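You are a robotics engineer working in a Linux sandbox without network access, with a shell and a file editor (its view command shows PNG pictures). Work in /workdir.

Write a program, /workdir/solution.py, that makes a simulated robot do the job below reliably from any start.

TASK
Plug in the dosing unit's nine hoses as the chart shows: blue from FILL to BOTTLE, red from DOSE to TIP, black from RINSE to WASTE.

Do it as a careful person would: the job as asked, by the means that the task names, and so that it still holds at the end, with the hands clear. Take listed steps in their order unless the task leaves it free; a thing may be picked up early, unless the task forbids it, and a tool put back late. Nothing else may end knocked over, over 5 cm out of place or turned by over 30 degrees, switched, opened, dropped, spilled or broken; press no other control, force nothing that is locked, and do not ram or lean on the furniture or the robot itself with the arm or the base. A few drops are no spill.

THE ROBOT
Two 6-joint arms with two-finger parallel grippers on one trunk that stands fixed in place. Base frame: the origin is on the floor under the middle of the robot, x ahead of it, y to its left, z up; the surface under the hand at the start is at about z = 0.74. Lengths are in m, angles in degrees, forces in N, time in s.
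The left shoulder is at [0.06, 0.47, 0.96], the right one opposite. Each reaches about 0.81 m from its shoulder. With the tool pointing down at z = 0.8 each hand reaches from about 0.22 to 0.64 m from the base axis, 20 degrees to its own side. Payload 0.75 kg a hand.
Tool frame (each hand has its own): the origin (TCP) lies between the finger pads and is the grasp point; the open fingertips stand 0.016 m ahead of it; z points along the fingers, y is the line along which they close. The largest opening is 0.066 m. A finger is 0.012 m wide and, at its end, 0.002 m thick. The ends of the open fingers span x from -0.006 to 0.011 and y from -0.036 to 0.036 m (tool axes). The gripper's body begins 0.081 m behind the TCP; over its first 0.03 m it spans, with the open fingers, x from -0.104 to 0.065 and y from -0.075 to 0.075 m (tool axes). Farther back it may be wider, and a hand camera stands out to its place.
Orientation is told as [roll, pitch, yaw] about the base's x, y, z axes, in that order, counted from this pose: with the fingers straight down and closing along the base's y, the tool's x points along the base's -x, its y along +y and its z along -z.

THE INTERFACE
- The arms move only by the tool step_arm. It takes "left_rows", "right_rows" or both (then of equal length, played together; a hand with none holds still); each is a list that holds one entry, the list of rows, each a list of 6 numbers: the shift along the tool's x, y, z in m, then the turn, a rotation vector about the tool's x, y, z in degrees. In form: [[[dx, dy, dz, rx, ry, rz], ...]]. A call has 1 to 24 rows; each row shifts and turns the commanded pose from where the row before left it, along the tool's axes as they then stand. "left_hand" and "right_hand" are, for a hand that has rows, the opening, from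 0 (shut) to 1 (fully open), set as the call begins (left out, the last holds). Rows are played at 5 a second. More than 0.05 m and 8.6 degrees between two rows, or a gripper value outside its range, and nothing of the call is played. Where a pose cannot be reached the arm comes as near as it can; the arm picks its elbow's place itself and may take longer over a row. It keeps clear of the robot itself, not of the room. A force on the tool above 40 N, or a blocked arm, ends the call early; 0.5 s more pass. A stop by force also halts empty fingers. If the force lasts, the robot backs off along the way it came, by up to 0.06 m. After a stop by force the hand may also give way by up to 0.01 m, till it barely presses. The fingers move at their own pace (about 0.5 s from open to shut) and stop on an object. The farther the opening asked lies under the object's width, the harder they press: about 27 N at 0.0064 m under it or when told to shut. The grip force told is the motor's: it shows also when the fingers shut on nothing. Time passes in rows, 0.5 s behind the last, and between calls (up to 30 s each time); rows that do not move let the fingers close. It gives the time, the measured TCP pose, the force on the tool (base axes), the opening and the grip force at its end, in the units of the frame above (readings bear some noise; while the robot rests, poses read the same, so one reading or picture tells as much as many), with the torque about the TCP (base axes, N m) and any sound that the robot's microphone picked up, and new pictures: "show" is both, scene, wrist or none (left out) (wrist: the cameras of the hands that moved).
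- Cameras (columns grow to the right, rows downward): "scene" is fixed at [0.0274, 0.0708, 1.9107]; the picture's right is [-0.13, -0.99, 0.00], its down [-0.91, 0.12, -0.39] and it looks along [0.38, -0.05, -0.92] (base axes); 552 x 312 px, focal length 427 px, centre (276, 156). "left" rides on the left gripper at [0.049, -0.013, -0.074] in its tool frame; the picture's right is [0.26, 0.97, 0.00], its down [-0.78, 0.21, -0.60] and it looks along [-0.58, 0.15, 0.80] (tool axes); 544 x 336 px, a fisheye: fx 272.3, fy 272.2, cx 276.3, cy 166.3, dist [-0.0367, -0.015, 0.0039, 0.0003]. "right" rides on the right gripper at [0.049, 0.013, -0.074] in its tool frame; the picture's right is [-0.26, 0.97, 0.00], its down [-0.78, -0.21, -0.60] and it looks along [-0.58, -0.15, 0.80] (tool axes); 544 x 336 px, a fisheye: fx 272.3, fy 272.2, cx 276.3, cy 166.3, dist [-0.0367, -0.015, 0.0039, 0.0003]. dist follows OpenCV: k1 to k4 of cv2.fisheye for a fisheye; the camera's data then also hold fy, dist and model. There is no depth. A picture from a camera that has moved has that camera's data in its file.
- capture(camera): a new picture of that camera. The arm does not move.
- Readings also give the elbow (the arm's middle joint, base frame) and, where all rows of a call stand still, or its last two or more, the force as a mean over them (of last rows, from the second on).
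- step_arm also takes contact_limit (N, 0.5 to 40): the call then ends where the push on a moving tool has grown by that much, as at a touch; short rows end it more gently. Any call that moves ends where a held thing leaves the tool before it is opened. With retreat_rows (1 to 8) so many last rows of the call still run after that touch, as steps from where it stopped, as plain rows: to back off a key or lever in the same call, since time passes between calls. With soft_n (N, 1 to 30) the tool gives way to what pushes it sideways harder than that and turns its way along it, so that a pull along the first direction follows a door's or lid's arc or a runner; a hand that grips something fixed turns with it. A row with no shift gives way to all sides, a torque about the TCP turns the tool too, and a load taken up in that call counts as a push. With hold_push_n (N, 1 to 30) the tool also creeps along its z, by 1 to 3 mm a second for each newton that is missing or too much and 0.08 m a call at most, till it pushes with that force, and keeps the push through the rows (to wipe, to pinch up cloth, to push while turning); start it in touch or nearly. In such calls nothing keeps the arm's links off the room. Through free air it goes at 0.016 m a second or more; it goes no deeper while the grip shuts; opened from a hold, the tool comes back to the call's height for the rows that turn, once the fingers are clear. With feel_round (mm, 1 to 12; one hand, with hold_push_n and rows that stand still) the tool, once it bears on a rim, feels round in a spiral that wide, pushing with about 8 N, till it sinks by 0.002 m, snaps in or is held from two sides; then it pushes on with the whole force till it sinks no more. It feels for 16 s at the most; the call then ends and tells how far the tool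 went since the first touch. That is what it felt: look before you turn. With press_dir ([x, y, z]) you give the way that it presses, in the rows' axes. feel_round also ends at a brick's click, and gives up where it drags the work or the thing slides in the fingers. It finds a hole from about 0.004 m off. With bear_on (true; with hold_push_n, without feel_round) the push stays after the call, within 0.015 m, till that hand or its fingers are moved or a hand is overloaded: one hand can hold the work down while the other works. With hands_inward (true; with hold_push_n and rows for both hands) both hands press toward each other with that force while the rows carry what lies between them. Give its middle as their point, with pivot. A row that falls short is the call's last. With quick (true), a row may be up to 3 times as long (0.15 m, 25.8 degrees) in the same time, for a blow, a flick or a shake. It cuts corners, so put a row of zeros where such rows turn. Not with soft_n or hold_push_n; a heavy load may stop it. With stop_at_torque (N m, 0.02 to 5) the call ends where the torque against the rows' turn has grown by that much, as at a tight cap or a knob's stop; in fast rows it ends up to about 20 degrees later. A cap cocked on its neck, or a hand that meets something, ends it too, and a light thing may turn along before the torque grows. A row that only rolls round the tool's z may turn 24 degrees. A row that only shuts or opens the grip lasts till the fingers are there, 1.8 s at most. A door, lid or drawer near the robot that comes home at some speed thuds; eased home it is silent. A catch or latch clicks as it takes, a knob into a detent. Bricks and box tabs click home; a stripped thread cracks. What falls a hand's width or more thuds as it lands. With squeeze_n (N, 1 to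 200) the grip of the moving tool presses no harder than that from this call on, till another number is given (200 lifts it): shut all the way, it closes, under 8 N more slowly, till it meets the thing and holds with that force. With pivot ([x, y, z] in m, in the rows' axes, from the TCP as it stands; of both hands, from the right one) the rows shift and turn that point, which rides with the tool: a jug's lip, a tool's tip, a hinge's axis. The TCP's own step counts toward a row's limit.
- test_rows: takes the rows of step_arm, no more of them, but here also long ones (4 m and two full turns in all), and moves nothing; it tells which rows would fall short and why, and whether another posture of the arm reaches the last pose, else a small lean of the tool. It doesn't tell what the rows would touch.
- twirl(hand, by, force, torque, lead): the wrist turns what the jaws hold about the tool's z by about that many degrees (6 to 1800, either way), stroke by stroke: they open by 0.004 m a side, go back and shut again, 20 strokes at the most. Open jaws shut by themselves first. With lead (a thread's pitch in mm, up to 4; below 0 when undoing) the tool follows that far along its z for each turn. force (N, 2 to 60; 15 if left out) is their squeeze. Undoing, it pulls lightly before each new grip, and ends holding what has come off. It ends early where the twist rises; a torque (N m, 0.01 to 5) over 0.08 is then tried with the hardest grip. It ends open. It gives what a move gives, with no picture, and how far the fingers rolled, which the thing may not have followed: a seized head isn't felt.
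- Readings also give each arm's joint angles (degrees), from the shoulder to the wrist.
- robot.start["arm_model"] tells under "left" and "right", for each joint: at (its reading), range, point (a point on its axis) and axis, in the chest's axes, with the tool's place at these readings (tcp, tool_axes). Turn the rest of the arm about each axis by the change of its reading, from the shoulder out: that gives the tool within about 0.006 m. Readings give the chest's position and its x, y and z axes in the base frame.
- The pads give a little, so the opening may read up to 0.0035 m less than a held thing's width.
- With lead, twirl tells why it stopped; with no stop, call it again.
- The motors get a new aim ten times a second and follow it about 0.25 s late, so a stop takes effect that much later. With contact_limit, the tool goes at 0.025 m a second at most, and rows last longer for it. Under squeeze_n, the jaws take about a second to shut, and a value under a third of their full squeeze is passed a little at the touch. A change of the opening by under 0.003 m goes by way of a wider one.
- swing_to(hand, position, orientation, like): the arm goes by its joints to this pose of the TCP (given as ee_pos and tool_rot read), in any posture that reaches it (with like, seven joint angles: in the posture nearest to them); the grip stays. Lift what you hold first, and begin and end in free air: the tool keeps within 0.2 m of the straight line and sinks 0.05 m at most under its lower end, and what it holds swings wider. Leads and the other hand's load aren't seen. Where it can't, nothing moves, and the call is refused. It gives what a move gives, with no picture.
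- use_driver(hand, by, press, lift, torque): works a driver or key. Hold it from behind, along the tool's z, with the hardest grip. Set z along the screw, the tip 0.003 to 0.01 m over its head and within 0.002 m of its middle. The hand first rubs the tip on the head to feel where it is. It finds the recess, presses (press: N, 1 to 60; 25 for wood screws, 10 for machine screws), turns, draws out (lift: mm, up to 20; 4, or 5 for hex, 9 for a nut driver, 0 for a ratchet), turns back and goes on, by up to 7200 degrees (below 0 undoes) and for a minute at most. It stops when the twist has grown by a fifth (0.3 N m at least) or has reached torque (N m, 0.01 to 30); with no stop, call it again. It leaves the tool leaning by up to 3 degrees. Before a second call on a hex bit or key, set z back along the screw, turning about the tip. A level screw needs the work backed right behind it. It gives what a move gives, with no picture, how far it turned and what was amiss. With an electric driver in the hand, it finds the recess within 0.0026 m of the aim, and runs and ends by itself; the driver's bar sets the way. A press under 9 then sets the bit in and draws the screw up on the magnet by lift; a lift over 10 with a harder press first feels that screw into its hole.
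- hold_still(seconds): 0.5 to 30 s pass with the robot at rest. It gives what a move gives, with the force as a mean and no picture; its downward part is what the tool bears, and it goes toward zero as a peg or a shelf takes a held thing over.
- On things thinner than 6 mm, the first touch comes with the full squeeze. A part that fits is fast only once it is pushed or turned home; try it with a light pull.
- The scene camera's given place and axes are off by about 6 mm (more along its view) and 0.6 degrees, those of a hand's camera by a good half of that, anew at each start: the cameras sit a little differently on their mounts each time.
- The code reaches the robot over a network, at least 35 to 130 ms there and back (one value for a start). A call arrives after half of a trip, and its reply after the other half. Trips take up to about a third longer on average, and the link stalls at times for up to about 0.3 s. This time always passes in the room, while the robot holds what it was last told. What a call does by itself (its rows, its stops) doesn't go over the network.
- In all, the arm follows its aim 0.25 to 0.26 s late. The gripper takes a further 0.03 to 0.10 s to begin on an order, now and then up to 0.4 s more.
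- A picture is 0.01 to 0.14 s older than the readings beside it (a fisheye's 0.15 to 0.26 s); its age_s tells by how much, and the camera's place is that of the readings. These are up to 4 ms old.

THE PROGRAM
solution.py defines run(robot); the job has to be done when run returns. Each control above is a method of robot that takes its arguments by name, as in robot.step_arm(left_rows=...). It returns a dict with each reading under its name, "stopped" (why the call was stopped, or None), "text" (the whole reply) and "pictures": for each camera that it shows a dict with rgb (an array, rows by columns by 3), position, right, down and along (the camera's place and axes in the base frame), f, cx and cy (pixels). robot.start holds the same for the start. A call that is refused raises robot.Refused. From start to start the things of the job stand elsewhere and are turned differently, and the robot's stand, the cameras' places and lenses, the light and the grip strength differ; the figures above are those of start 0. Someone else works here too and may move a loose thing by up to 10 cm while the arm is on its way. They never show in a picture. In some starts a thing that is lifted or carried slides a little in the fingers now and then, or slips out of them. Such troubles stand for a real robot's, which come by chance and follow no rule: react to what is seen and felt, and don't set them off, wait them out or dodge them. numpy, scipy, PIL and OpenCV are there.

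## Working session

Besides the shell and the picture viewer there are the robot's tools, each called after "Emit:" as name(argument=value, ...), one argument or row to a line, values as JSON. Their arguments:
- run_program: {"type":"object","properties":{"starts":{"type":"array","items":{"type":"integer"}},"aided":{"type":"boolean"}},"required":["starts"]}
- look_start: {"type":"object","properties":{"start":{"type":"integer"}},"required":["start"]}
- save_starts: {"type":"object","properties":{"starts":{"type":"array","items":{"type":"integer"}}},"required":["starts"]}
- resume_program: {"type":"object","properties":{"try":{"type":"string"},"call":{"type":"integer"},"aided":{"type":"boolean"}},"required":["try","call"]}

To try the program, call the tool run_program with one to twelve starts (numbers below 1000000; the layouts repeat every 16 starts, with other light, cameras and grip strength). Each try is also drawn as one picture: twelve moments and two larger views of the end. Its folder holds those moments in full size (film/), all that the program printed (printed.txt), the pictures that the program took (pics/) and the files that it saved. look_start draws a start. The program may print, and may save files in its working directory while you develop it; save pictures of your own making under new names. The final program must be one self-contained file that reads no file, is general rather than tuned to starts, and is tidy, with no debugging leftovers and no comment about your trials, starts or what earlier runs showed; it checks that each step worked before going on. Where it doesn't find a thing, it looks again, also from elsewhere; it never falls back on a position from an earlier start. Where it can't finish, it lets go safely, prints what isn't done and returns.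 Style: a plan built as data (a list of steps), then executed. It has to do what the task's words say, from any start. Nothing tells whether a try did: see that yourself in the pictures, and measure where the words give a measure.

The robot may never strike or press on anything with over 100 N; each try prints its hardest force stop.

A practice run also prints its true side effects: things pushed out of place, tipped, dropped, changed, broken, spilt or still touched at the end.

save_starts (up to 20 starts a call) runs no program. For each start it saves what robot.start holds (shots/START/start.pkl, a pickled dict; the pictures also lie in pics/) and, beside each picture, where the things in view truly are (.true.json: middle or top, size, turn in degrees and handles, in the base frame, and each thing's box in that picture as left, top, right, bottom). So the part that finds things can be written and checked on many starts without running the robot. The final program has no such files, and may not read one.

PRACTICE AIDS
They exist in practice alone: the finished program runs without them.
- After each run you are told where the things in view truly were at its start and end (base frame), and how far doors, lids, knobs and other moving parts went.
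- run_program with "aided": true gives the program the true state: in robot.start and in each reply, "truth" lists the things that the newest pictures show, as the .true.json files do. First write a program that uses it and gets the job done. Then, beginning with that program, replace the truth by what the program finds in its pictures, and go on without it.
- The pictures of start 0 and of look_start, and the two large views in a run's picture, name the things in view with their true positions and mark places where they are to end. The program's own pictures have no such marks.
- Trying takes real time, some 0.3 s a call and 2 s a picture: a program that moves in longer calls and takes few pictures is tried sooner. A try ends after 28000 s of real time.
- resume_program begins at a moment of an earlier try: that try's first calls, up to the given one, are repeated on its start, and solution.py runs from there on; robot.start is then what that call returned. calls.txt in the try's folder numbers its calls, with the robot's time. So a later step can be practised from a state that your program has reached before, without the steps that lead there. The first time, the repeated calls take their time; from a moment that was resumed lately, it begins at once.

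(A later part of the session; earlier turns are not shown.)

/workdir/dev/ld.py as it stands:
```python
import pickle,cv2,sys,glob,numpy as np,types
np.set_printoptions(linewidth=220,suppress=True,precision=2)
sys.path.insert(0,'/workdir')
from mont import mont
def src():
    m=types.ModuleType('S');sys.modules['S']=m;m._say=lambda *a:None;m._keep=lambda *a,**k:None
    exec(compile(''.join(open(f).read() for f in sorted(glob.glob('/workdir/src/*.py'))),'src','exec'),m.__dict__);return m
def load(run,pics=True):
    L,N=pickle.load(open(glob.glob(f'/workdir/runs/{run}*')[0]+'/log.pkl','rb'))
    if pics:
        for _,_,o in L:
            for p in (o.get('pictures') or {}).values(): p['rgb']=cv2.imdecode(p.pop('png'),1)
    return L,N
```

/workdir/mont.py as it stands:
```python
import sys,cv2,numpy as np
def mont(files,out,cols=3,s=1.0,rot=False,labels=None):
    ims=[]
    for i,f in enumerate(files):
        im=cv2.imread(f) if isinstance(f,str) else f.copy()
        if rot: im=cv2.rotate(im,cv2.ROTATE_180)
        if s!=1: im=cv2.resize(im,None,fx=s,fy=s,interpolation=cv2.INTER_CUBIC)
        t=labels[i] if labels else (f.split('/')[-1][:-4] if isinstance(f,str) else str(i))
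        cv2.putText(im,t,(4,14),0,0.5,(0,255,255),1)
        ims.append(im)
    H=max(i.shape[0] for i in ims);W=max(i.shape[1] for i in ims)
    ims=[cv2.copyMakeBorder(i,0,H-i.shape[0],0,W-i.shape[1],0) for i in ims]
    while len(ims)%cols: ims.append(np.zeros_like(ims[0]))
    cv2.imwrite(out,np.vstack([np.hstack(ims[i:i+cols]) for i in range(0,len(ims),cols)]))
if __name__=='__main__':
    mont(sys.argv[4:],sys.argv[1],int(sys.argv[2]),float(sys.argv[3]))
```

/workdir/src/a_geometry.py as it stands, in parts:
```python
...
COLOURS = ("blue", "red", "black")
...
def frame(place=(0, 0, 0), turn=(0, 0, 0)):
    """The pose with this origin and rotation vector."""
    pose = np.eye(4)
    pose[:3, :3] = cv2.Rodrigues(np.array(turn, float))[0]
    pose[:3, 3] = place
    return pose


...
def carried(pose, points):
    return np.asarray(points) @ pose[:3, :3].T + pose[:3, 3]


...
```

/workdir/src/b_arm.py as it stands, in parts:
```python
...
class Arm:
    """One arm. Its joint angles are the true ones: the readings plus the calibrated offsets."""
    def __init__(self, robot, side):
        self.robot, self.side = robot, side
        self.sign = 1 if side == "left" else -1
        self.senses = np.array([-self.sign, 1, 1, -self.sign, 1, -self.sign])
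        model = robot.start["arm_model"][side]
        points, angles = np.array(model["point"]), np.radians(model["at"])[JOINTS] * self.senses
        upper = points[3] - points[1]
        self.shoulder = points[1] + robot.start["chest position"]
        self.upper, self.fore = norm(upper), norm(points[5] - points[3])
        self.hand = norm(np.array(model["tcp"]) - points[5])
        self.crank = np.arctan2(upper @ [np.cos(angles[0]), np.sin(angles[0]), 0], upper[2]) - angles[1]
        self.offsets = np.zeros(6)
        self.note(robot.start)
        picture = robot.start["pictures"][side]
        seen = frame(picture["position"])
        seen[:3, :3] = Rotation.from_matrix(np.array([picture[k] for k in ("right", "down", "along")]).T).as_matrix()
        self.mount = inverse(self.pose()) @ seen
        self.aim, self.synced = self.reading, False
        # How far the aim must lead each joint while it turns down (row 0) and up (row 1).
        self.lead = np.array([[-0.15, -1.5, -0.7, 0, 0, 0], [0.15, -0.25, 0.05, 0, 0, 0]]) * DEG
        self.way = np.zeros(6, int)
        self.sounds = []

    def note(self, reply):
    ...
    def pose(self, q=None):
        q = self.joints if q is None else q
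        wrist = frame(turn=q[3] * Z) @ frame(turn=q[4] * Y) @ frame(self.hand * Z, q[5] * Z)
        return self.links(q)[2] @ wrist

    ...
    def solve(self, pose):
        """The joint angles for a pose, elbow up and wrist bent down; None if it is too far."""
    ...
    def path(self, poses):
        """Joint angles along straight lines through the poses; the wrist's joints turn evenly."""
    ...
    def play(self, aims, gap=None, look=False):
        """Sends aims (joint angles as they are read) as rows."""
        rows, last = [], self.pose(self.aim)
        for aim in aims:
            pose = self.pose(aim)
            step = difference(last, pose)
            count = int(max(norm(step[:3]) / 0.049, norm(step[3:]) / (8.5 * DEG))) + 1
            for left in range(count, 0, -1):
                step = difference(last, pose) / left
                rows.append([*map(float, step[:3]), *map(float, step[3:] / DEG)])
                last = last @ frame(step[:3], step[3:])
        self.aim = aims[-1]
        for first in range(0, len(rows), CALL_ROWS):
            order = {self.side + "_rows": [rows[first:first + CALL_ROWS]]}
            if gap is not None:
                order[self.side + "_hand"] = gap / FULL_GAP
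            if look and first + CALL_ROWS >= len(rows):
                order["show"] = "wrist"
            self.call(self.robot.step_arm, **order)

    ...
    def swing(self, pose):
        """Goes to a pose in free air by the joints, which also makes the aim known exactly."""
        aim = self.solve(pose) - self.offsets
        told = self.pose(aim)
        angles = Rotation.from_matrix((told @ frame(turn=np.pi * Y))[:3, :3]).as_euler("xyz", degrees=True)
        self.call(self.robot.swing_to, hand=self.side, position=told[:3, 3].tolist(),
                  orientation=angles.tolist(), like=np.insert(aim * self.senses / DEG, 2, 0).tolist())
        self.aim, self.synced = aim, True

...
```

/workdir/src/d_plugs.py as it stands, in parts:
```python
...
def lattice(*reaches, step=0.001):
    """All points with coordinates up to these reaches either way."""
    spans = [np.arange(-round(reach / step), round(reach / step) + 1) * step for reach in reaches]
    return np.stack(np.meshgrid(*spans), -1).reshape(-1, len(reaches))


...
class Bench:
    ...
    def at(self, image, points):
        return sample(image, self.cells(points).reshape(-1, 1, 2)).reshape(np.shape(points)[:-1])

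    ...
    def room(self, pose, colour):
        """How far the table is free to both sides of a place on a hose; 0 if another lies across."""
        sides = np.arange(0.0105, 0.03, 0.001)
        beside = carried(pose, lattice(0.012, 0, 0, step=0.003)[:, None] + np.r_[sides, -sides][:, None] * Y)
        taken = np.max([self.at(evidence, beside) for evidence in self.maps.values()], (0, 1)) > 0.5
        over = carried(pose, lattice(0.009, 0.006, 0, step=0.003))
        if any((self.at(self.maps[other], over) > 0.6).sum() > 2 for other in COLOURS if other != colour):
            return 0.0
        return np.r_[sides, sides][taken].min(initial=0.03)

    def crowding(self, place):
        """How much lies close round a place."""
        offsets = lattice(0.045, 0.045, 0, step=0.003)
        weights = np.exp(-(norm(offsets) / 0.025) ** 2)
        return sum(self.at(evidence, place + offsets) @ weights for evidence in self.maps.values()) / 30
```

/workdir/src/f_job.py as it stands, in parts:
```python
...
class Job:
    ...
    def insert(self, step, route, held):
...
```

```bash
    def execute(self, steps):
        self.partners = {step.socket: step.partner for step in steps}
        for step in steps:
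            if self.busy not in (None, step.hand):
                self.busy.park()
            self.busy = step.hand
            _say("=====", step, step.hand.arm.side)
            for _ in range(2):
                try:
                    self.connect(step)
                    break
                except Trouble as trouble:
                    _say("TROUBLE", trouble)
                    self.recover(step.hand)
                finally:
                    step.hand.fix = np.eye(4)
            else:
                return
        self.busy.park()


def run(robot):
    job = Job(robot)
    job.prepare()
    job.execute(job.plan()[:_STEPS])
E
cat > dev/mk.sh <<'E'
#!/bin/bash
cd /workdir; cat src/*.py dev/harness.py > solution.py; echo "_STEPS = ${1:-99}" >> solution.py; python3 -m py_compile solution.py
E
chmod +x dev/mk.sh
cat > t18.py <<'E'
import sys,time;sys.path.insert(0,'dev')
from ld import *
from t17 import drawbench,S
X,Y,Z=np.eye(3)
for run in ('010_start2','010_start5'):
    L,N=load(run)
    class R: start=L[0][2];Refused=KeyError
    J=S.Job(R);S._say=print
    S._keep=lambda kind,**k:print(k) if kind=='chart' else 0
    for h in J.hands: h.arm.mount=S.fit_mount(h.arm,R.start['pictures'][h.arm.side])[0]
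    for kind,i,k in N:
        if kind=='first':
            c=S.Camera(dict(L[i][2]['pictures'][k['side']]),k['pose']);c=c.seen_from(S.find_unit(c));c=c.nudged(S.track_rings(c,range(18),(.014,.005),(.02,.06)).x)
            for m in range(3):
                r=S.read_chart(c,m)
                if r: J.chart[m]=r
        if kind=='survey':
            h=J.hands[k['side']=='right'];c=S.Camera(dict(L[i][2]['pictures'][k['side']]),k['pose']).seen_from(k['unit']);J.calibration.unit=k['unit']
            J.bench.update(c,c.pose@S.inverse(h.arm.mount),.066,[])
    P=J.plan();J.partners={s.socket:s.partner for s in P}
    for s in P:
        if s.upper: continue
        t=time.time();G=[J.grasp_of(s.hand,*h,False) for h in J.candidates(s)]
        print(s,s.hand.arm.side,[(np.int32(g.plug.place[:2]*100).tolist(),round(float(g.cost),2),round(s.hand.winding(g.pose)/S.DEG)) for g in G if g],round(time.time()-t,2));J.landing(s)
        held=S.inverse(S.hold_on(0,20*S.DEG,0,.032))
        for k in (s.socket,s.partner):
            r=J.entry(s.hand,k,held);print('   entry',k,S.difference(np.eye(4),r)[3]/S.DEG,s.hand.margin(S.seat(k,.008)@r@S.inverse(held))/S.DEG,s.hand.clearance(S.seat(k,.008)@r@S.inverse(held),.014))
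print(held)
for h in J.hands:
    for x,y in S.STATIONS+S.MORE_STATIONS:
        v=h.view([x,y*h.sign,S.LYING],.26);print(x,y,None if v is None else (v[:3,3],round(S.facing(v)/S.DEG),round(np.arcsin(np.hypot(*v[:2,2]))/S.DEG)))
E
python3 t18.py 2>&1 | cut -c1-200 | sed 's/np.float..//g' | awk 'NR<46 || NR>88'
```

```text
{'module': 0, 'score': (0.7498943), 'lower': (1, 0, 2), 'upper': (0, 1, 2)}
{'module': 1, 'score': (0.9416966), 'lower': (0, 2, 1), 'upper': (0, 1, 2)}
{'module': 2, 'score': (1.0505128), 'lower': (2, 1, 0), 'upper': (0, 1, 2)}
{'module': 0, 'score': (0.96444327), 'lower': (1, 0, 2), 'upper': (0, 1, 2)}
{'module': 1, 'score': (1.0547972), 'lower': (0, 2, 1), 'upper': (0, 1, 2)}
{'module': 2, 'score': (0.05500579), 'lower': (2, 1, 0), 'upper': (0, 1, 2)}
blue hose into ALKALI BOTTLE left [([-16, 23], 1.56, -184), ([-9, 37], 0.08, -169), ([14, 40], 0.05, 9), ([7, 22], 0.94, -3)] 0.16
landing 0.7489711251441397 76.0 [-62.62 233.   -28.  ]
   entry 3 -7.999999999999998 11.467620334919312 0.006549418931517359
   entry 12 -16.0 14.01390399100142 0.006549418931517358
red hose into ALKALI TIP right [([-6, -44], 1.44, 167), ([15, -30], 0.11, -13), ([-7, -25], 1.44, 168)] 0.18
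landing 1.141906739844855 59.99999999999999 [-121.18 -221.37  -28.  ]
   entry 5 0.0 27.409409761463284 0.006549418931517359
   entry 13 0.0 22.611472133002103 0.006549418931517358
black hose into ALKALI WASTE right [([11, -40], 1.94, -1), ([-3, -35], 1.48, 163), ([-11, -40], 2.44, -182), ([19, -40], 0.17, -13)] 0.25
landing 0.4198445753258737 59.99999999999999 [-121.18 -187.37  -28.  ]
   entry 4 0.0 24.4640415862395 0.006549418931517359
   entry 14 0.0 27.093446129188308 0.006549418931517358
blue hose into HARDNESS BOTTLE right [([-8, -19], 1.46, 165), ([14, -26], 0.04, -15)] 0.16
landing 0.5801539620531776 100.0 [  18.81 -330.43  -28.  ]
   entry 8 0.0 14.13867719669621 0.006549418931517359
   entry 15 0.0 32.05465114065506 0.006549418931517358
red hose into HARDNESS TIP right [([-6, -44], 1.44, 167), ([15, -30], 0.11, -13), ([-7, -25], 1.44, 168)] 0.17
landing 0.14070796108117006 76.0 [ -62.62 -315.    -28.  ]
   entry 7 0.0 17.75191174220491 0.006549418931517359
   entry 16 0.0 28.497943947494903 0.006549418931517358
black hose into HARDNESS WASTE right [([11, -40], 1.94, -1), ([-3, -35], 1.48, 163), ([-11, -40], 2.44, -182), ([19, -40], 0.17, -13)] 0.25
landing 0.08231825354961377 59.99999999999999 [-121.18 -269.37  -28.  ]
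   entry 6 0.0 21.57243745822596 0.006549418931517359
   entry 17 0.0 25.264622110101794 0.006549418931517358
red hose into ACID TIP left [([-3, 36], 1.45, 130), ([15, 23], 0.96, -17)] 0.17
landing 0.8602068553563873 96.0 [  6.58 336.25 -28.  ]
   entry 0 0.0 25.637335097271297 0.006549418931517359
   entry 10 0.0 18.93480837403179 0.006549418931517358
blue hose into ACID BOTTLE left [([-16, 23], 1.56, -184), ([-9, 37], 0.08, -169), ([14, 40], 0.05, 9), ([7, 22], 0.94, -3)] 0.16
landing 0.681995624885968 76.0 [-62.62 315.   -28.  ]
   entry 1 0.0 20.979666287719617 0.006549418931517359
   entry 9 0.0 24.148795421288096 0.006549418931517358
black hose into ACID WASTE left [([-17, 34], 1.83, -192), ([5, 29], 1.95, -10), ([-6, 52], 2.9, -85)] 0.24
landing 0.29729753878592374 64.0 [-106.72  274.15  -28.  ]
   entry 2 0.0 15.517662009759125 0.006549418931517359
   entry 11 0.0 12.249231659810684 0.006549418931517358
{'module': 0, 'score': (0.92496103), 'lower': (1, 0, 2), 'upper': (0, 1, 2)}
{'module': 1, 'score': (1.0319031), 'lower': (0, 2, 1), 'upper': (0, 1, 2)}
{'module': 2, 'score': (1.135359), 'lower': (2, 1, 0), 'upper': (0, 1, 2)}
-0.13 0.25 (array([-0.17,  0.23,  0.16]), 0, 12)
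0.1 0.26 (array([0.06, 0.24, 0.16]), 0, 12)
0.1 0.42 (array([0.06, 0.4 , 0.16]), 0, 12)
-0.13 0.42 (array([-0.17,  0.4 ,  0.16]), 0, 12)
-0.13 0.09 (array([-0.17,  0.07,  0.16]), 0, 12)
-0.13 -0.06 (array([-0.28, -0.01,  0.17]), -30, 12)
-0.04 0.2 (array([-0.08,  0.18,  0.16]), 0, 12)
0.18 0.33 (array([0.09, 0.3 , 0.16]), 0, 0)
-0.02 0.34 (array([-0.06,  0.32,  0.16]), 0, 12)
-0.19 0.3 (array([-0.22,  0.28,  0.1 ]), 0, 12)
-0.13 0.25 (array([-0.17, -0.23,  0.15]), 0, 12)
0.1 0.26 (array([ 0.06, -0.24,  0.15]), 0, 12)
0.1 0.42 (array([ 0.06, -0.4 ,  0.15]), 0, 12)
-0.13 0.42 (array([-0.17, -0.4 ,  0.15]), 0, 12)
-0.13 0.09 (array([-0.17, -0.07,  0.15]), 0, 12)
-0.13 -0.06 (array([-0.17,  0.08,  0.15]), 0, 12)
-0.04 0.2 (array([-0.08, -0.18,  0.15]), 0, 12)
0.18 0.33 (array([ 0.14, -0.31,  0.15]), 0, 12)
-0.02 0.34 (array([-0.06, -0.32,  0.15]), 0, 12)
-0.19 0.3 (array([-0.22, -0.29,  0.09]), 0, 12)
```

```bash
cd /workdir && python3 - <<'E'
s=open('src/d_plugs.py').read()
a=s.index('        sides = np.arange(0.0105');b=s.index('    def crowding')
s=s[:a]+'''        over = carried(pose, lattice(0.009, 0.006, 0, step=0.003))
        if any((self.at(self.maps[other], over) > 0.6).sum() > 2 for other in COLOURS if other != colour):
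            return 0.0
        room, sides = 0.03, np.arange(0.009, 0.03, 0.001)
        for way, other in product((Y, -Y), COLOURS):
            beside = carried(pose, lattice(0.012, 0, 0, step=0.003)[:, None] + sides[:, None] * way)
            taken = self.at(self.maps[other], beside) > 0.5
            if other == colour:
                taken &= (np.cumsum(~taken, 1) > 0) | (sides > 0.019)
            room = sides[taken.any(0)].min(initial=room)
        return room

'''+s[b:]
open('src/d_plugs.py','w').write(s)
E
python3 t18.py 2>&1 | grep into | cut -c1-200; dev/mk.sh 6
```

```text
blue hose into ALKALI BOTTLE left [([-16, 23], 1.63, -184), ([-9, 37], 0.08, -169), ([14, 40], 0.05, 9), ([7, 22], 0.94, -3)] 0.16
red hose into ALKALI TIP right [([-6, -44], 1.44, 167), ([15, -30], 0.11, -13), ([-7, -25], 1.67, 168)] 0.17
black hose into ALKALI WASTE right [([11, -40], 1.87, -1), ([-3, -35], 0.05, 163), ([-11, -40], 1.62, -182), ([19, -40], 0.17, -13)] 0.25
blue hose into HARDNESS BOTTLE right [([-8, -19], 0.04, 165), ([14, -26], 0.04, -15)] 0.16
red hose into HARDNESS TIP right [([-6, -44], 1.44, 167), ([15, -30], 0.11, -13), ([-7, -25], 1.67, 168)] 0.17
black hose into HARDNESS WASTE right [([11, -40], 1.87, -1), ([-3, -35], 0.05, 163), ([-11, -40], 1.62, -182), ([19, -40], 0.17, -13)] 0.25
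red hose into ACID TIP left [([-3, 36], 1.68, 130), ([15, 23], 0.96, -17)] 0.16
blue hose into ACID BOTTLE left [([-16, 23], 1.63, -184), ([-9, 37], 0.08, -169), ([14, 40], 0.05, 9), ([7, 22], 0.94, -3)] 0.16
black hose into ACID WASTE left [([-17, 34], 0.4, -192), ([5, 29], 2.18, -10), ([-6, 52], 1.48, -85)] 0.23
blue hose into ALKALI BOTTLE left [([-11, 40], 0.04, -170), ([11, 44], 0.32, 11), ([-10, 17], 0.44, -168), ([12, 24], 1.18, 12)] 0.16
red hose into ALKALI TIP right [([-4, -43], 1.37, 162), ([12, -24], 1.99, -11)] 0.19
black hose into ALKALI WASTE right [([-10, -36], 0.36, 162), ([-12, -31], 0.15, 176), ([13, -41], 0.11, -11), ([11, -32], 0.43, -1)] 0.18
blue hose into HARDNESS BOTTLE right [([15, -37], 0.1, -26), ([-6, -27], 0.03, 159)] 0.16
red hose into HARDNESS TIP right [([-4, -43], 1.37, 162), ([12, -24], 1.99, -11)] 0.19
black hose into HARDNESS WASTE right [([-10, -36], 0.36, 162), ([-12, -31], 0.15, 176), ([13, -41], 0.11, -11), ([11, -32], 0.43, -1)] 0.18
red hose into ACID TIP left [([-5, 32], 0.23, -168), ([17, 36], 0.03, 8)] 0.16
blue hose into ACID BOTTLE left [([-11, 40], 0.04, -170), ([11, 44], 0.32, 11), ([-10, 17], 0.44, -168), ([12, 24], 1.18, 12)] 0.16
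black hose into ACID WASTE left [([-15, 26], 0.14, -172), ([8, 29], 0.2, 6), ([-6, 52], 1.5, -98)] 0.19
```

Emit:
run_program(
  starts=[2,5],
)

```text
start 2: the program ran to its end; ended at 224 s after 147 calls; force stops 1, the hardest at 40 N; side effects: none; picture: runs/011_start2/film.png
truly, at the start (base frame, m): blue hose middle [0.375, 0.152, 0.743]; blue hose plug middle [0.255, 0.159, 0.746], turned 162.0 degrees; blue hose plug middle [0.496, 0.146, 0.746], turned -164.0 degrees; blue hose middle [0.457, -0.308, 0.743]; blue hose plug middle [0.34, -0.279, 0.746], turned 151.0 degrees; blue hose plug middle [0.573, -0.338, 0.746], turned -175.0 degrees; blue hose middle [0.45, 0.316, 0.743]; blue hose plug middle [0.332, 0.297, 0.746], turned 6.0 degrees; blue hose plug middle [0.569, 0.334, 0.746], turned -57.0 degrees; red hose middle [0.481, -0.544, 0.743]; red hose plug middle [0.364, -0.516, 0.746], turned 160.0 degrees; red hose plug middle [0.598, -0.572, 0.746], turned 177.0 degrees; red hose middle [0.476, 0.212, 0.746]; red hose plug middle [0.387, 0.291, 0.747], turned 55.0 degrees; red hose plug middle [0.583, 0.162, 0.746], turned -156.0 degrees; red hose middle [0.47, -0.355, 0.743]
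truly, at the end (base frame, m): blue hose middle [0.377, 0.151, 0.743]; blue hose plug middle [0.497, 0.145, 0.746], turned -153.0 degrees; blue hose middle [0.457, -0.308, 0.743]; blue hose plug middle [0.34, -0.279, 0.746], turned 151.0 degrees; blue hose plug middle [0.573, -0.338, 0.746], turned -175.0 degrees; blue hose middle [0.333, 0.011, 0.743]; blue hose plug middle [0.331, 0.131, 0.746], turned 167.0 degrees; blue hose plug middle [0.356, -0.106, 0.747], turned 109.0 degrees; red hose middle [0.481, -0.544, 0.743]; red hose plug middle [0.364, -0.516, 0.746], turned 160.0 degrees; red hose plug middle [0.598, -0.572, 0.746], turned 177.0 degrees; red hose middle [0.475, 0.211, 0.745]; red hose plug middle [0.381, 0.285, 0.747], turned 135.0 degrees; red hose plug middle [0.583, 0.161, 0.746], turned 102.0 degrees; red hose middle [0.47, -0.355, 0.743]; red hose plug middle [0.352, -0.33, 0.746], turned 162.0 degrees

start 5: the program ran to its end; ended at 233 s after 154 calls; force stops 0; side effects: none; picture: runs/011_start5/film.png
truly, at the start (base frame, m): blue hose middle [0.44, 0.134, 0.743]; blue hose plug middle [0.325, 0.099, 0.746], turned -177.0 degrees; blue hose plug middle [0.555, 0.169, 0.746], turned -144.0 degrees; blue hose middle [0.474, -0.392, 0.743]; blue hose plug middle [0.363, -0.345, 0.746], turned -174.0 degrees; blue hose plug middle [0.582, -0.445, 0.746], turned -136.0 degrees; blue hose middle [0.425, 0.352, 0.743]; blue hose plug middle [0.307, 0.328, 0.746], turned 177.0 degrees; blue hose plug middle [0.543, 0.374, 0.746], turned -150.0 degrees; red hose middle [0.49, -0.545, 0.743]; red hose plug middle [0.376, -0.509, 0.746], turned 156.0 degrees; red hose plug middle [0.605, -0.582, 0.746], turned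 173.0 degrees; red hose middle [0.479, 0.271, 0.743]; red hose plug middle [0.361, 0.252, 0.746], turned -177.0 degrees; red hose plug middle [0.598, 0.29, 0.746], turned -160.0 degrees; red hose middle [0.446, -0.267, 0.743]
truly, at the end (base frame, m): blue hose middle [0.44, 0.133, 0.743]; blue hose plug middle [0.325, 0.099, 0.746], turned 19.0 degrees; blue hose plug middle [0.557, 0.162, 0.746], turned -67.0 degrees; blue hose middle [0.474, -0.392, 0.743]; blue hose plug middle [0.363, -0.345, 0.746], turned -174.0 degrees; blue hose plug middle [0.582, -0.445, 0.746], turned -136.0 degrees; blue hose middle [0.319, 0.024, 0.743]; blue hose plug middle [0.371, -0.081, 0.747], turned -50.0 degrees; blue hose plug middle [0.314, 0.14, 0.746], turned -5.0 degrees; red hose middle [0.49, -0.545, 0.743]; red hose plug middle [0.376, -0.509, 0.746], turned 156.0 degrees; red hose plug middle [0.605, -0.582, 0.746], turned 173.0 degrees; red hose middle [0.479, 0.271, 0.743]; red hose plug middle [0.361, 0.252, 0.746], turned -177.0 degrees; red hose plug middle [0.598, 0.29, 0.746], turned -160.0 degrees; red hose middle [0.446, -0.267, 0.743]
```

```bash
cd /workdir; cat runs/011_start2/dbg.txt | tr -s ' ' | sed 's/\[ /[/g' | cut -c1-170 | head -75
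```

```text
[9 25.9] calibrated left 6 [0. -0.05 0.39 2.94 0.39 -1.77] [430.55 -65.93 774.26] 13.81 dict_keys([0, 1, 2])
[21 66.3] calibrated right 6 [1.41 0.87 -0.49 -2.2 -1.63 -0.01] [426.56 -69.55 772.66] 32.66 dict_keys([0, 1, 2])
[26 82.8] ===== blue hose into ALKALI BOTTLE left
[26 82.8] hover [-168.66 233.51 -28.02] 177.71 cost 0.06 gap 32.0
[29 95.9] relocate [-1.31 -0.33 0.59] [-0.34 0.92 0.28] z 1.5 0.73 0.89
[32 98.5] relocate [0.17 -0.13 -3.18] [-0.54 0.62 -0.26] z -1.68 0.64 0.84
[34 100.1] down [-0. -0.74 1.74] [-6.6 9.3 14.9]
[35 100.9] TROUBLE the left arm stopped: stopped in row 1 (left hand): the force on the tool passed its limit at 40 N (the readings are from after the stop); the commande
[39 106.5] hover [143.55 407.96 -27.96] 8.78 cost 0.08 gap 32.0
[42 119.1] relocate [-0.4 0.02 0.48] [0.14 0.83 0.18] z 0.79 0.83 0.92
[45 121.8] relocate [1.17 -0.55 -1.64] [-0.42 1. -0.23] z -0.85 0.75 0.92
[46 122.6] down [0.1 0.53 0.25] [-6.4 1.1 4.6]
[48 126.2] held [0.28 -0.62 11.14] was [0.23 0. 12.36] [-2.52 -0.55 0.46] 0.83 0.01
[48 126.2] landing 0.7 76.0 [-62.62 233. -28. ]
[52 141.3] align 103 [-0.22 0.19 -0.14]
[52 141.3] held [0.64 -0.7 10.73] was [0.28 -0.62 11.14] [-2.74 -0.43 0.64] 0.83 0.01
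[56 143.8] align 101 [-0.69 0.93 -0.82]
[56 143.8] held [0.59 -0.71 10.67] was [0.64 -0.7 10.73] [-2.69 -0.46 0.76] 0.81 0.01
[56 143.8] nose [-5.23 0.13 -0.43] [-0.05 -0. -0.08] pushed 0.0 [0.8 -2.4 2.1] []
[57 144.7] nose [-4.31 2.58 -2.54] [-0.54 -0.23 0.05] pushed 0.0 [-6.9 11.1 1.2] []
[58 145.4] nose [-2.91 1.01 -0.83] [-0.44 -0.22 -0.04] pushed 0.0 [-6.2 9.4 2.1] []
[59 146.2] nose [-2.13 -0.36 0.11] [-0.26 -0.11 0.02] pushed 0 [-6.5 11.2 0.7] []
[60 147.0] nose [-0.26 -0.16 0.14] [0.01 -0.01 0.03] pushed 0 [-3.3 5. 3. ] []
[61 147.8] nose [-0.28 -0.19 -0.03] [-0.09 -0.12 0.19] pushed 2.02 [-6.6 10. 2.7] []
[62 148.6] nose [0.29 -0.75 0.86] [0.1 -0.12 0.25] pushed 3.45 [-8.2 11.6 2.3] []
[63 149.4] nose [0.59 -0.75 0.75] [0.1 -0.12 0.25] pushed 5.15 [-6.4 10.2 2.8] []
[64 150.1] nose [0.69 -0.75 0.75] [0.1 -0.12 0.25] pushed 7.05 [-4.9 5.6 4.7] []
[65 150.9] nose [1.21 -0.69 0.63] [0.2 -0.01 -0.01] pushed 8.53 [-3.2 1.6 3.6] []
[66 151.7] nose [1.21 -0.69 0.53] [0.2 -0.01 -0.01] pushed 10.53 [-8.3 9.9 3.3] []
[67 152.5] nose [1.89 -0.83 0.51] [0.29 -0.01 0.03] pushed 11.85 [-6.6 4. 3.8] []
[68 153.3] nose [2.01 -0.84 0.46] [-0.01 0.07 0.42] pushed 13.73 [-10. 9.5 5.3] []
[69 154.1] nose [2.21 -0.93 0.1 ] [-0.21 -0.04 0.54] pushed 15.52 [-11.1 11.5 5. ] []
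[70 154.9] nose [3. -0.83 0.1 ] [-0.11 -0.03 0.47] pushed 16.73 [-4.9 0.5 5.6] []
[71 155.7] nose [3.21 -0.85 0.11] [-0.01 -0.02 0.21] pushed 18.52 [-5.5 -1.4 5.2] []
[72 156.4] nose [3.31 -0.85 0.01] [-0.01 -0.02 0.21] pushed 20.43 [-3.4 -3.2 3.7] []
[73 157.2] nose [3.39 -0.83 -0.11] [-0.02 -0.03 0.41] pushed 22.35 [-7.4 1.6 4.2] []
[75 160.6] align 64 [-0.26 0.66 -0.43]
[75 160.6] held [0.84 -0.71 9.99] was [0.59 -0.71 10.67] [-4.74 3.81 1.45] 0.83 0.01
[79 163.2] align 73 [-0.02 0.72 -0.68]
[79 163.2] held [0.54 -0.66 10.37] was [0.84 -0.71 9.99] [-4.97 4.42 1.46] 0.83 0.01
[79 163.2] nose [-5.37 0.59 -0.69] [-0.25 0.28 -0.25] pushed 0.0 [8.7 -14.8 -4.7] []
[80 164.1] nose [-5.51 -0.45 2.17] [0.04 0.09 -0.19] pushed 0.0 [-1.2 2.3 -3. ] []
[81 165.0] nose [-1.51 0.3 3.98] [0.22 0.18 -0.25] pushed 0.0 [-3. 4.3 -1.8] []
[82 165.8] nose [-1.44 -0.7 4.6 ] [0.3 0.27 0.18] pushed 0 [-4.5 7.7 0.5] []
[83 166.6] nose [-1.31 -3.06 4.91] [0.78 0.37 0.32] pushed 0 [-2.1 2.2 2.3] []
[84 167.4] nose [-1.42 -2.92 4.52] [0.88 0.38 0.15] pushed 0.11 [-0.2 -2.5 2.6] []
[85 168.2] nose [-1.02 -0.69 1.43] [0.5 0.17 0.05] pushed 0 [-5.7 8. 3.1] []
[86 168.9] nose [-0.92 -0.69 1.33] [0.5 0.17 0.05] pushed 0 [-2.2 3.3 4.1] []
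[87 169.7] nose [-1.11 -0.55 -0.12] [-0. 0.05 0.5 ] pushed 2.19 [-6.6 7.4 3.4] []
[88 170.5] nose [-0.91 -0.66 -0.82] [-0.1 0.04 0.57] pushed 3.99 [-7.1 8.7 3.7] []
[89 171.3] nose [-0.9 -0.57 -1.16] [-0.19 -0.05 0.44] pushed 5.98 [-6.1 7.5 2.7] []
[90 172.1] nose [-0.89 -0.52 -1.1 ] [-0.29 -0.15 0.4 ] pushed 7.97 [-8. 8.8 1.4] []
[91 172.8] nose [-0.87 -0.54 -1.09] [-0.28 -0.14 0.2 ] pushed 9.96 [-4.3 1.9 2.1] []
[92 173.7] nose [-0.87 -0.54 -1.09] [-0.28 -0.14 0.2 ] pushed 11.96 [-2.6 -2.7 2.4] []
[93 174.4] nose [-0.27 -0.55 -3.03] [0.11 -0.15 0.23] pushed 13.35 [3.5 -13.8 0.6] []
[95 177.8] align 65 [-0.41 0.34 -0.04]
[95 177.8] held [0.48 -0.93 8.76] was [0.54 -0.66 10.37] [9.68 7.56 -2.3 ] 0.53 0.01
[97 178.8] align 68 [2.5 1.32 -0.14]
[97 178.8] held [0.76 -0.74 8.66] was [0.48 -0.93 8.76] [3.43 6.87 0.44] 0.55 0.01
[97 178.8] nose [-9.34 -1.49 -0.35] [0.58 -0.22 -0.34] pushed 0.0 [-6.6 11. 1.6] []
[98 179.7] nose [-8.85 -1.66 -0.11] [0.36 -0.33 -0. ] pushed 0.0 [-8.3 10. 1.1] []
[99 180.5] nose [-5.29 0.61 -0.62] [-0.33 -0.12 -0.08] pushed 0.0 [-7.4 11.4 1.7] []
[100 181.3] nose [-3.42 0.73 -0.74] [-0.25 -0.13 0.04] pushed 0.0 [-5. 6.7 1.5] []
[101 182.1] nose [-2.75 -0.49 -0.76] [-0.05 -0.13 -0.02] pushed 0.0 [-8.5 12.4 0.9] []
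[102 182.8] nose [-2.74 -0.6 -0.76] [-0.15 -0.13 0.05] pushed 0 [0.1 0.2 0.8] []
[103 183.6] nose [-2.73 -0.52 -0.8 ] [-0.15 -0.03 0.06] pushed 0 [-0.3 0.4 2.1] []
[104 184.4] nose [-2.99 -0.86 -2.14] [0.25 0.15 0.19] pushed 0.26 [5.1 -9.3 3.3] []
[105 185.2] nose [-3.17 -0.64 -1.98] [0.26 0.25 0.1 ] pushed 0.44 [5.1 -6.9 -0.9] []
[106 186.0] nose [-3.64 1.69 -2.56] [-0.15 -0.14 0.09] pushed 0.44 [5.6 -9. -2.9] []
[107 186.8] nose [-4. 1.87 0.33] [-0.45 -0.42 -0.12] pushed 0.44 [-6.1 6.9 -1.9] []
[108 187.6] nose [-4.04 -1.77 4.48] [-0.06 -0.22 0.04] pushed 0.44 [-8.7 11. 1.1] []
[109 188.4] nose [-3.81 -4.33 5.08] [0.33 0.06 0.44] pushed 0.44 [-5.5 2. 2.3] []
[110 189.2] nose [-3.88 -4.68 2.13] [0.72 0.24 0.58] pushed 0.44 [-0.6 -3.7 3.3] []
[111 189.9] nose [-2.09 -0.46 -1.35] [0.13 0.14 0.46] pushed 0.44 [-5.8 3.5 3.3] []
[112 190.7] nose [-2.08 -0.4 -1.36] [0.03 0.14 0.63] pushed 1.94 [-6.5 3.8 1.1] []
```

```bash
cd /workdir && cat > dev/replay.py <<'E'
from ld import *
def replay(S,L):
    """per call: (side, aim, reading, force) with the aim rebuilt from the rows"""
    class R: start=L[0][2]
    A={s:S.Arm(R,s) for s in('left','right')};out={}
    for i,(n,k,o) in enumerate(L):
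        if n not in('step_arm','swing_to'): continue
        s=k.get('hand') or ('left' if 'left_rows' in k else 'right');a=A[s];a.note(o)
        if n=='swing_to':
            P=S.frame(k['position']);P[:3,:3]=S.Rotation.from_euler('xyz',k['orientation'],degrees=True).as_matrix();a.aim=a.solve(P@S.frame(turn=np.pi*S.Y));aims=[a.aim]
        else:
            P=a.pose(a.aim);aims=[]
            for r in k[s+'_rows'][0]: P=P@S.frame(r[:3],np.radians(r[3:]));aims.append(a.solve(P))
            a.aim=a.reading if o['stopped'] else aims[-1]
        out[i]=(s,a.aim,a.reading,a.force,aims,a)
    return out
E
cat > t19.py <<'E'
import sys;sys.path.insert(0,'dev')
from replay import *
S=src();L,N=load(sys.argv[1],False);R=replay(S,L);a,b=map(int,sys.argv[2:4]);last=None
f=lambda v:' '.join(f'{x:5.2f}' for x in v)
for i in range(a,b):
    if i not in R: continue
    s,aim,q,F,aims,arm=R[i]
    if last is None: print(q/S.DEG)
    else: print(i,len(aims),'da',f((aim-last[0])/S.DEG),'| dq',f((q-last[1])/S.DEG),'| lag',f((aim-q)/S.DEG),F)
    last=aim,q
E
python3 t19.py 011_start2 51 113
```

```text
[-57.4   31.96  79.7   -2.26  48.91   0.07]
52 15 da -3.59 19.93 -16.58 18.61  0.36 -73.15 | dq -3.74 20.13 -16.89 18.22  0.55 -72.50 | lag  0.11 -0.57 -0.55  0.51 -0.41 -0.66 [-5.1  9.7  2.5]
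53 1 da  0.61  0.59 -1.25 -0.29  0.40  0.64 | dq  0.67  0.58 -1.24  0.03  0.08  0.14 | lag  0.06 -0.56 -0.56  0.19 -0.09 -0.16 [-6.2 10.2  1.8]
54 1 da  0.00  0.01 -0.01 -0.32  0.32  0.50 | dq  0.02  0.13 -0.15 -0.10  0.07 -0.02 | lag  0.03 -0.67 -0.43 -0.03  0.16  0.36 [ 0.6 -0.9  1.4]
55 1 da  0.00 -0.00  0.55 -0.22  0.25  0.52 | dq -0.02 -0.04  0.21 -0.20  0.23  0.60 | lag  0.05 -0.63 -0.08 -0.05  0.18  0.28 [ 0.8 -2.4  2.1]
57 1 da  0.28  0.27 -0.62 -0.21  0.20  0.52 | dq  0.21  0.14  0.04 -0.16  0.24  0.51 | lag  0.12 -0.50 -0.74 -0.09  0.14  0.28 [-6.9 11.1  1.2]
58 1 da  0.14  0.32 -1.08 -0.17  0.31  0.28 | dq  0.05  0.25 -0.84 -0.16  0.49  0.18 | lag  0.21 -0.43 -0.99 -0.11 -0.04  0.38 [-6.2  9.4  2.1]
59 1 da -0.04 -0.10  0.11  0.08 -0.33 -0.15 | dq  0.01  0.11 -0.36 -0.02  0.02  0.09 | lag  0.16 -0.64 -0.52 -0.01 -0.39  0.15 [-6.5 11.2  0.7]
60 1 da  0.16 -0.02  0.11  0.00 -0.31  0.06 | dq  0.20 -0.04  0.13 -0.02 -0.43  0.10 | lag  0.12 -0.63 -0.55  0.01 -0.28  0.11 [-3.3  5.   3. ]
61 1 da  0.21  0.08 -0.21 -0.08  0.07  0.26 | dq  0.03  0.06 -0.14 -0.17  0.14  0.33 | lag  0.29 -0.61 -0.62  0.10 -0.35  0.04 [-6.6 10.   2.7]
62 1 da  0.19  0.03 -0.10  0.04 -0.03  0.03 | dq  0.06 -0.05 -0.07 -0.13 -0.09  0.17 | lag  0.42 -0.53 -0.65  0.27 -0.28 -0.10 [-8.2 11.6  2.3]
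63 1 da  0.19  0.08 -0.05  0.13 -0.00 -0.04 | dq  0.03  0.04 -0.07 -0.01  0.02  0.04 | lag  0.58 -0.49 -0.63  0.42 -0.31 -0.18 [-6.4 10.2  2.8]
64 1 da  0.19  0.08 -0.05  0.13  0.01 -0.04 | dq  0.01  0.01 -0.02 -0.01  0.01  0.01 | lag  0.76 -0.43 -0.66  0.55 -0.31 -0.23 [-4.9  5.6  4.7]
65 1 da  0.19  0.08 -0.06  0.13  0.01 -0.04 | dq  0.00  0.04 -0.00  0.19 -0.09 -0.39 | lag  0.94 -0.39 -0.71  0.49 -0.21  0.12 [-3.2  1.6  3.6]
66 1 da  0.22  0.10 -0.17 -0.03  0.11  0.29 | dq  0.00  0.01  0.00  0.00 -0.01 -0.00 | lag  1.16 -0.30 -0.88  0.46 -0.09  0.41 [-8.3  9.9  3.3]
67 1 da  0.22  0.10 -0.17 -0.03  0.13  0.30 | dq  0.08  0.04 -0.06 -0.07 -0.09  0.12 | lag  1.30 -0.24 -0.99  0.50  0.12  0.59 [-6.6  4.   3.8]
68 1 da  0.21  0.11 -0.21 -0.00  0.21  0.28 | dq -0.02  0.09 -0.17  0.07  0.21  0.44 | lag  1.53 -0.21 -1.03  0.42  0.13  0.42 [-10.    9.5   5.3]
69 1 da  0.23  0.05 -0.09 -0.05  0.07 -0.02 | dq  0.03  0.19 -0.36 -0.14  0.33  0.32 | lag  1.73 -0.35 -0.76  0.51 -0.14  0.08 [-11.1  11.5   5. ]
70 1 da  0.23 -0.08  0.14  0.03 -0.14 -0.22 | dq  0.08  0.03 -0.04 -0.04 -0.08  0.02 | lag  1.87 -0.46 -0.58  0.59 -0.21 -0.16 [-4.9  0.5  5.6]
71 1 da  0.22 -0.03  0.03  0.03 -0.04 -0.15 | dq -0.00  0.03 -0.04  0.05 -0.01 -0.31 | lag  2.09 -0.52 -0.51  0.57 -0.24  0.01 [-5.5 -1.4  5.2]
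72 1 da  0.23 -0.02  0.00 -0.02 -0.01  0.09 | dq  0.01  0.02 -0.02 -0.00 -0.00  0.01 | lag  2.31 -0.57 -0.49  0.55 -0.25  0.09 [-3.4 -3.2  3.7]
73 1 da  0.23 -0.03 -0.00 -0.02 -0.00  0.10 | dq  0.04 -0.03  0.08 -0.07 -0.11  0.25 | lag  2.51 -0.57 -0.58  0.60 -0.15 -0.06 [-7.4  1.6  4.2]
74 2 da -2.51 -0.59  0.32 -0.65  0.33  0.34 | dq  0.02 -0.03 -0.00 -0.19  0.08  0.41 | lag -0.02 -1.13 -0.25  0.14  0.10 -0.13 [-1.3  3.9 -1.2]
75 9 da -1.70 -2.38  3.93  0.80 -1.24 -2.22 | dq -1.60 -1.31  4.04  0.78 -1.13 -2.56 | lag -0.12 -2.20 -0.36  0.16 -0.01  0.20 [  7.4 -14.1  -4.4]
76 2 da  2.34  2.90 -5.28 -5.92  3.33  5.93 | dq  2.24  1.04 -4.59 -5.69  3.17  6.09 | lag -0.02 -0.33 -1.05 -0.08  0.16  0.04 [-6.8 11.2  1.8]
77 1 da  0.00  0.34 -0.48 -0.23  0.17 -0.17 | dq  0.01  0.48 -0.89 -0.38  0.47  0.06 | lag -0.03 -0.46 -0.64  0.08 -0.14 -0.19 [-6.5 11.1  1.8]
78 1 da  0.00 -1.93  0.89  0.15 -0.30 -0.22 | dq -0.04  0.07  0.14  0.17 -0.00 -0.26 | lag  0.01 -2.47  0.12  0.06 -0.44 -0.15 [  8.7 -14.8  -4.7]
80 1 da  0.34  0.35 -0.85 -0.56  0.31  0.82 | dq  0.05 -0.24 -0.15 -0.44  0.18  0.33 | lag  0.30 -1.89 -0.58 -0.06 -0.30  0.34 [-1.2  2.3 -3. ]
81 1 da  0.32  0.48 -0.53 -0.22  0.01  0.56 | dq  0.39  0.01 -0.35 -0.12  0.07  0.41 | lag  0.23 -1.42 -0.75 -0.15 -0.36  0.49 [-3.   4.3 -1.8]
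82 1 da  0.01  0.53 -0.29 -0.10 -0.09  0.22 | dq -0.01 -0.02 -0.06 -0.08 -0.11  0.45 | lag  0.25 -0.87 -0.98 -0.17 -0.34  0.26 [-4.5  7.7  0.5]
83 1 da  0.04  0.48 -0.08 -0.02 -0.11 -0.10 | dq -0.04  0.09 -0.17 -0.15 -0.42  0.08 | lag  0.33 -0.48 -0.90 -0.04 -0.03  0.07 [-2.1  2.2  2.3]
84 1 da  0.12  0.28  0.34  0.10  0.01 -0.14 | dq -0.01 -0.04  0.17  0.03 -0.19 -0.23 | lag  0.46 -0.17 -0.73  0.02  0.18  0.16 [-0.2 -2.5  2.6]
85 1 da  0.11  0.31  0.18  0.07  0.18  0.02 | dq  0.14  0.23  0.08 -0.02  0.12  0.07 | lag  0.44 -0.08 -0.63  0.12  0.23  0.11 [-5.7  8.   3.1]
86 1 da  0.01  0.26 -0.29  0.04  0.39  0.03 | dq  0.01  0.02 -0.02 -0.00  0.00  0.01 | lag  0.43  0.16 -0.89  0.16  0.62  0.13 [-2.2  3.3  4.1]
87 1 da  0.21  0.37 -0.60 -0.05  0.55  0.31 | dq -0.01  0.36 -0.51 -0.05  0.56  0.60 | lag  0.65  0.17 -0.98  0.16  0.61 -0.15 [-6.6  7.4  3.4]
88 1 da  0.18  0.19 -0.40 -0.02  0.26 -0.12 | dq  0.00  0.17 -0.20  0.02  0.11  0.09 | lag  0.83  0.19 -1.18  0.13  0.76 -0.36 [-7.1  8.7  3.7]
89 1 da  0.22 -0.07 -0.10 -0.04  0.15 -0.14 | dq  0.00  0.14 -0.24 -0.04  0.25 -0.08 | lag  1.05 -0.02 -1.04  0.13  0.66 -0.43 [-6.1  7.5  2.7]
90 1 da  0.21 -0.16  0.03 -0.02  0.01 -0.09 | dq  0.01  0.09 -0.23 -0.08  0.27  0.06 | lag  1.25 -0.27 -0.79  0.18  0.41 -0.57 [-8.   8.8  1.4]
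91 1 da  0.21 -0.21  0.16  0.03 -0.16 -0.12 | dq -0.02  0.04 -0.08  0.06  0.07 -0.25 | lag  1.48 -0.52 -0.54  0.15  0.17 -0.45 [-4.3  1.9  2.1]
92 1 da  0.22 -0.23  0.19 -0.02 -0.20  0.05 | dq  0.00  0.00  0.00  0.00  0.00  0.00 | lag  1.70 -0.75 -0.35  0.13 -0.03 -0.39 [-2.6 -2.7  2.4]
93 1 da  0.22 -0.22  0.19 -0.02 -0.20  0.06 | dq  0.13 -0.00  0.44 -0.17 -0.80  0.08 | lag  1.79 -0.97 -0.60  0.28  0.57 -0.41 [  3.5 -13.8   0.6]
94 2 da -1.86 -0.50  0.35 -0.22 -1.01  0.26 | dq  0.02 -0.04  0.17 -0.10 -0.31  0.06 | lag -0.09 -1.43 -0.42  0.16 -0.13 -0.21 [ 5.6 -8.9 -1.5]
95 9 da -1.66 -3.09  4.65  0.71 -2.02 -2.31 | dq -1.75 -2.19  4.19  1.06 -1.56 -2.66 | lag  0.01 -2.33  0.04 -0.19 -0.59  0.13 [  9.3 -12.6  -4.9]
96 2 da  2.21  4.11 -6.19 -4.65  4.25  5.82 | dq  2.20  1.85 -4.69 -4.72  3.11  5.72 | lag  0.02 -0.07 -1.46 -0.12  0.55  0.23 [-6.6 11.   1.6]
98 1 da  0.25  0.23 -0.54  0.20  0.53  0.50 | dq  0.07  0.20 -0.50 -0.15  0.49  0.54 | lag  0.20 -0.05 -1.50  0.23  0.60  0.19 [-8.3 10.   1.1]
99 1 da  0.24  0.11 -0.22  0.29  0.19  0.17 | dq  0.23  0.44 -0.80  0.51  0.84  0.09 | lag  0.21 -0.38 -0.92  0.01 -0.05  0.27 [-7.4 11.4  1.7]
100 1 da  0.25  0.28 -0.65 -0.16  0.08  0.38 | dq  0.20  0.15 -0.27 -0.15  0.00  0.39 | lag  0.26 -0.25 -1.30  0.01  0.02  0.27 [-5.   6.7  1.5]
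101 1 da -0.04 -0.06 -0.00  0.02 -0.13 -0.09 | dq  0.02  0.22 -0.42 -0.11  0.03  0.00 | lag  0.20 -0.53 -0.88  0.14 -0.14  0.17 [-8.5 12.4  0.9]
102 1 da  0.01 -0.24  0.34  0.08 -0.18 -0.03 | dq -0.02  0.08 -0.18  0.03  0.17  0.07 | lag  0.22 -0.85 -0.36  0.19 -0.49  0.07 [0.1 0.2 0.8]
103 1 da  0.02 -0.30  0.47  0.06 -0.30 -0.08 | dq -0.02 -0.05  0.13  0.12 -0.13 -0.08 | lag  0.26 -1.10 -0.02  0.13 -0.66  0.06 [-0.3  0.4  2.1]
104 1 da  0.04 -0.26  0.37 -0.02 -0.21 -0.03 | dq -0.01 -0.20  0.75  0.00 -1.00 -0.02 | lag  0.31 -1.16 -0.41  0.11  0.13  0.06 [ 5.1 -9.3  3.3]
105 1 da  0.03 -0.21 -0.06 -0.02  0.48 -0.03 | dq -0.04 -0.11  0.21  0.16 -0.14 -0.22 | lag  0.39 -1.26 -0.68 -0.06  0.74  0.25 [ 5.1 -6.9 -0.9]
106 1 da  0.05 -0.12 -0.21 -0.12  0.57  0.10 | dq  0.13 -0.09  0.15 -0.24  0.46  0.29 | lag  0.31 -1.30 -1.04  0.06  0.86  0.07 [ 5.6 -9.  -2.9]
107 1 da  0.08  0.34 -1.15 -0.03  0.67  0.12 | dq -0.01 -0.02 -0.65 -0.14  1.08 -0.03 | lag  0.40 -0.94 -1.54  0.17  0.44  0.22 [-6.1  6.9 -1.9]
108 1 da  0.09  0.45 -0.74  0.06 -0.15  0.14 | dq -0.17  0.02 -0.80 -0.06  0.34  0.06 | lag  0.67 -0.51 -1.48  0.28 -0.05  0.31 [-8.7 11.   1.1]
109 1 da  0.27  0.26  0.42  0.12 -0.82  0.10 | dq -0.09  0.09 -0.18 -0.00 -0.41  0.27 | lag  1.02 -0.34 -0.88  0.41 -0.45  0.14 [-5.5  2.   2.3]
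110 1 da  0.37  0.02  0.95  0.15 -0.75 -0.09 | dq  0.01 -0.03  0.74  0.00 -1.16 -0.01 | lag  1.39 -0.28 -0.67  0.56 -0.04  0.06 [-0.6 -3.7  3.3]
111 1 da  0.38 -0.04  0.43  0.15  0.14 -0.06 | dq  0.28  0.12  0.38  0.21  0.05  0.10 | lag  1.48 -0.45 -0.62  0.50  0.05 -0.10 [-5.8  3.5  3.3]
112 1 da  0.14  0.12 -0.54 -0.04  0.57 -0.09 | dq  0.00  0.03 -0.08 -0.00  0.11  0.20 | lag  1.61 -0.36 -1.08  0.46  0.51 -0.40 [-6.5  3.8  1.1]
```

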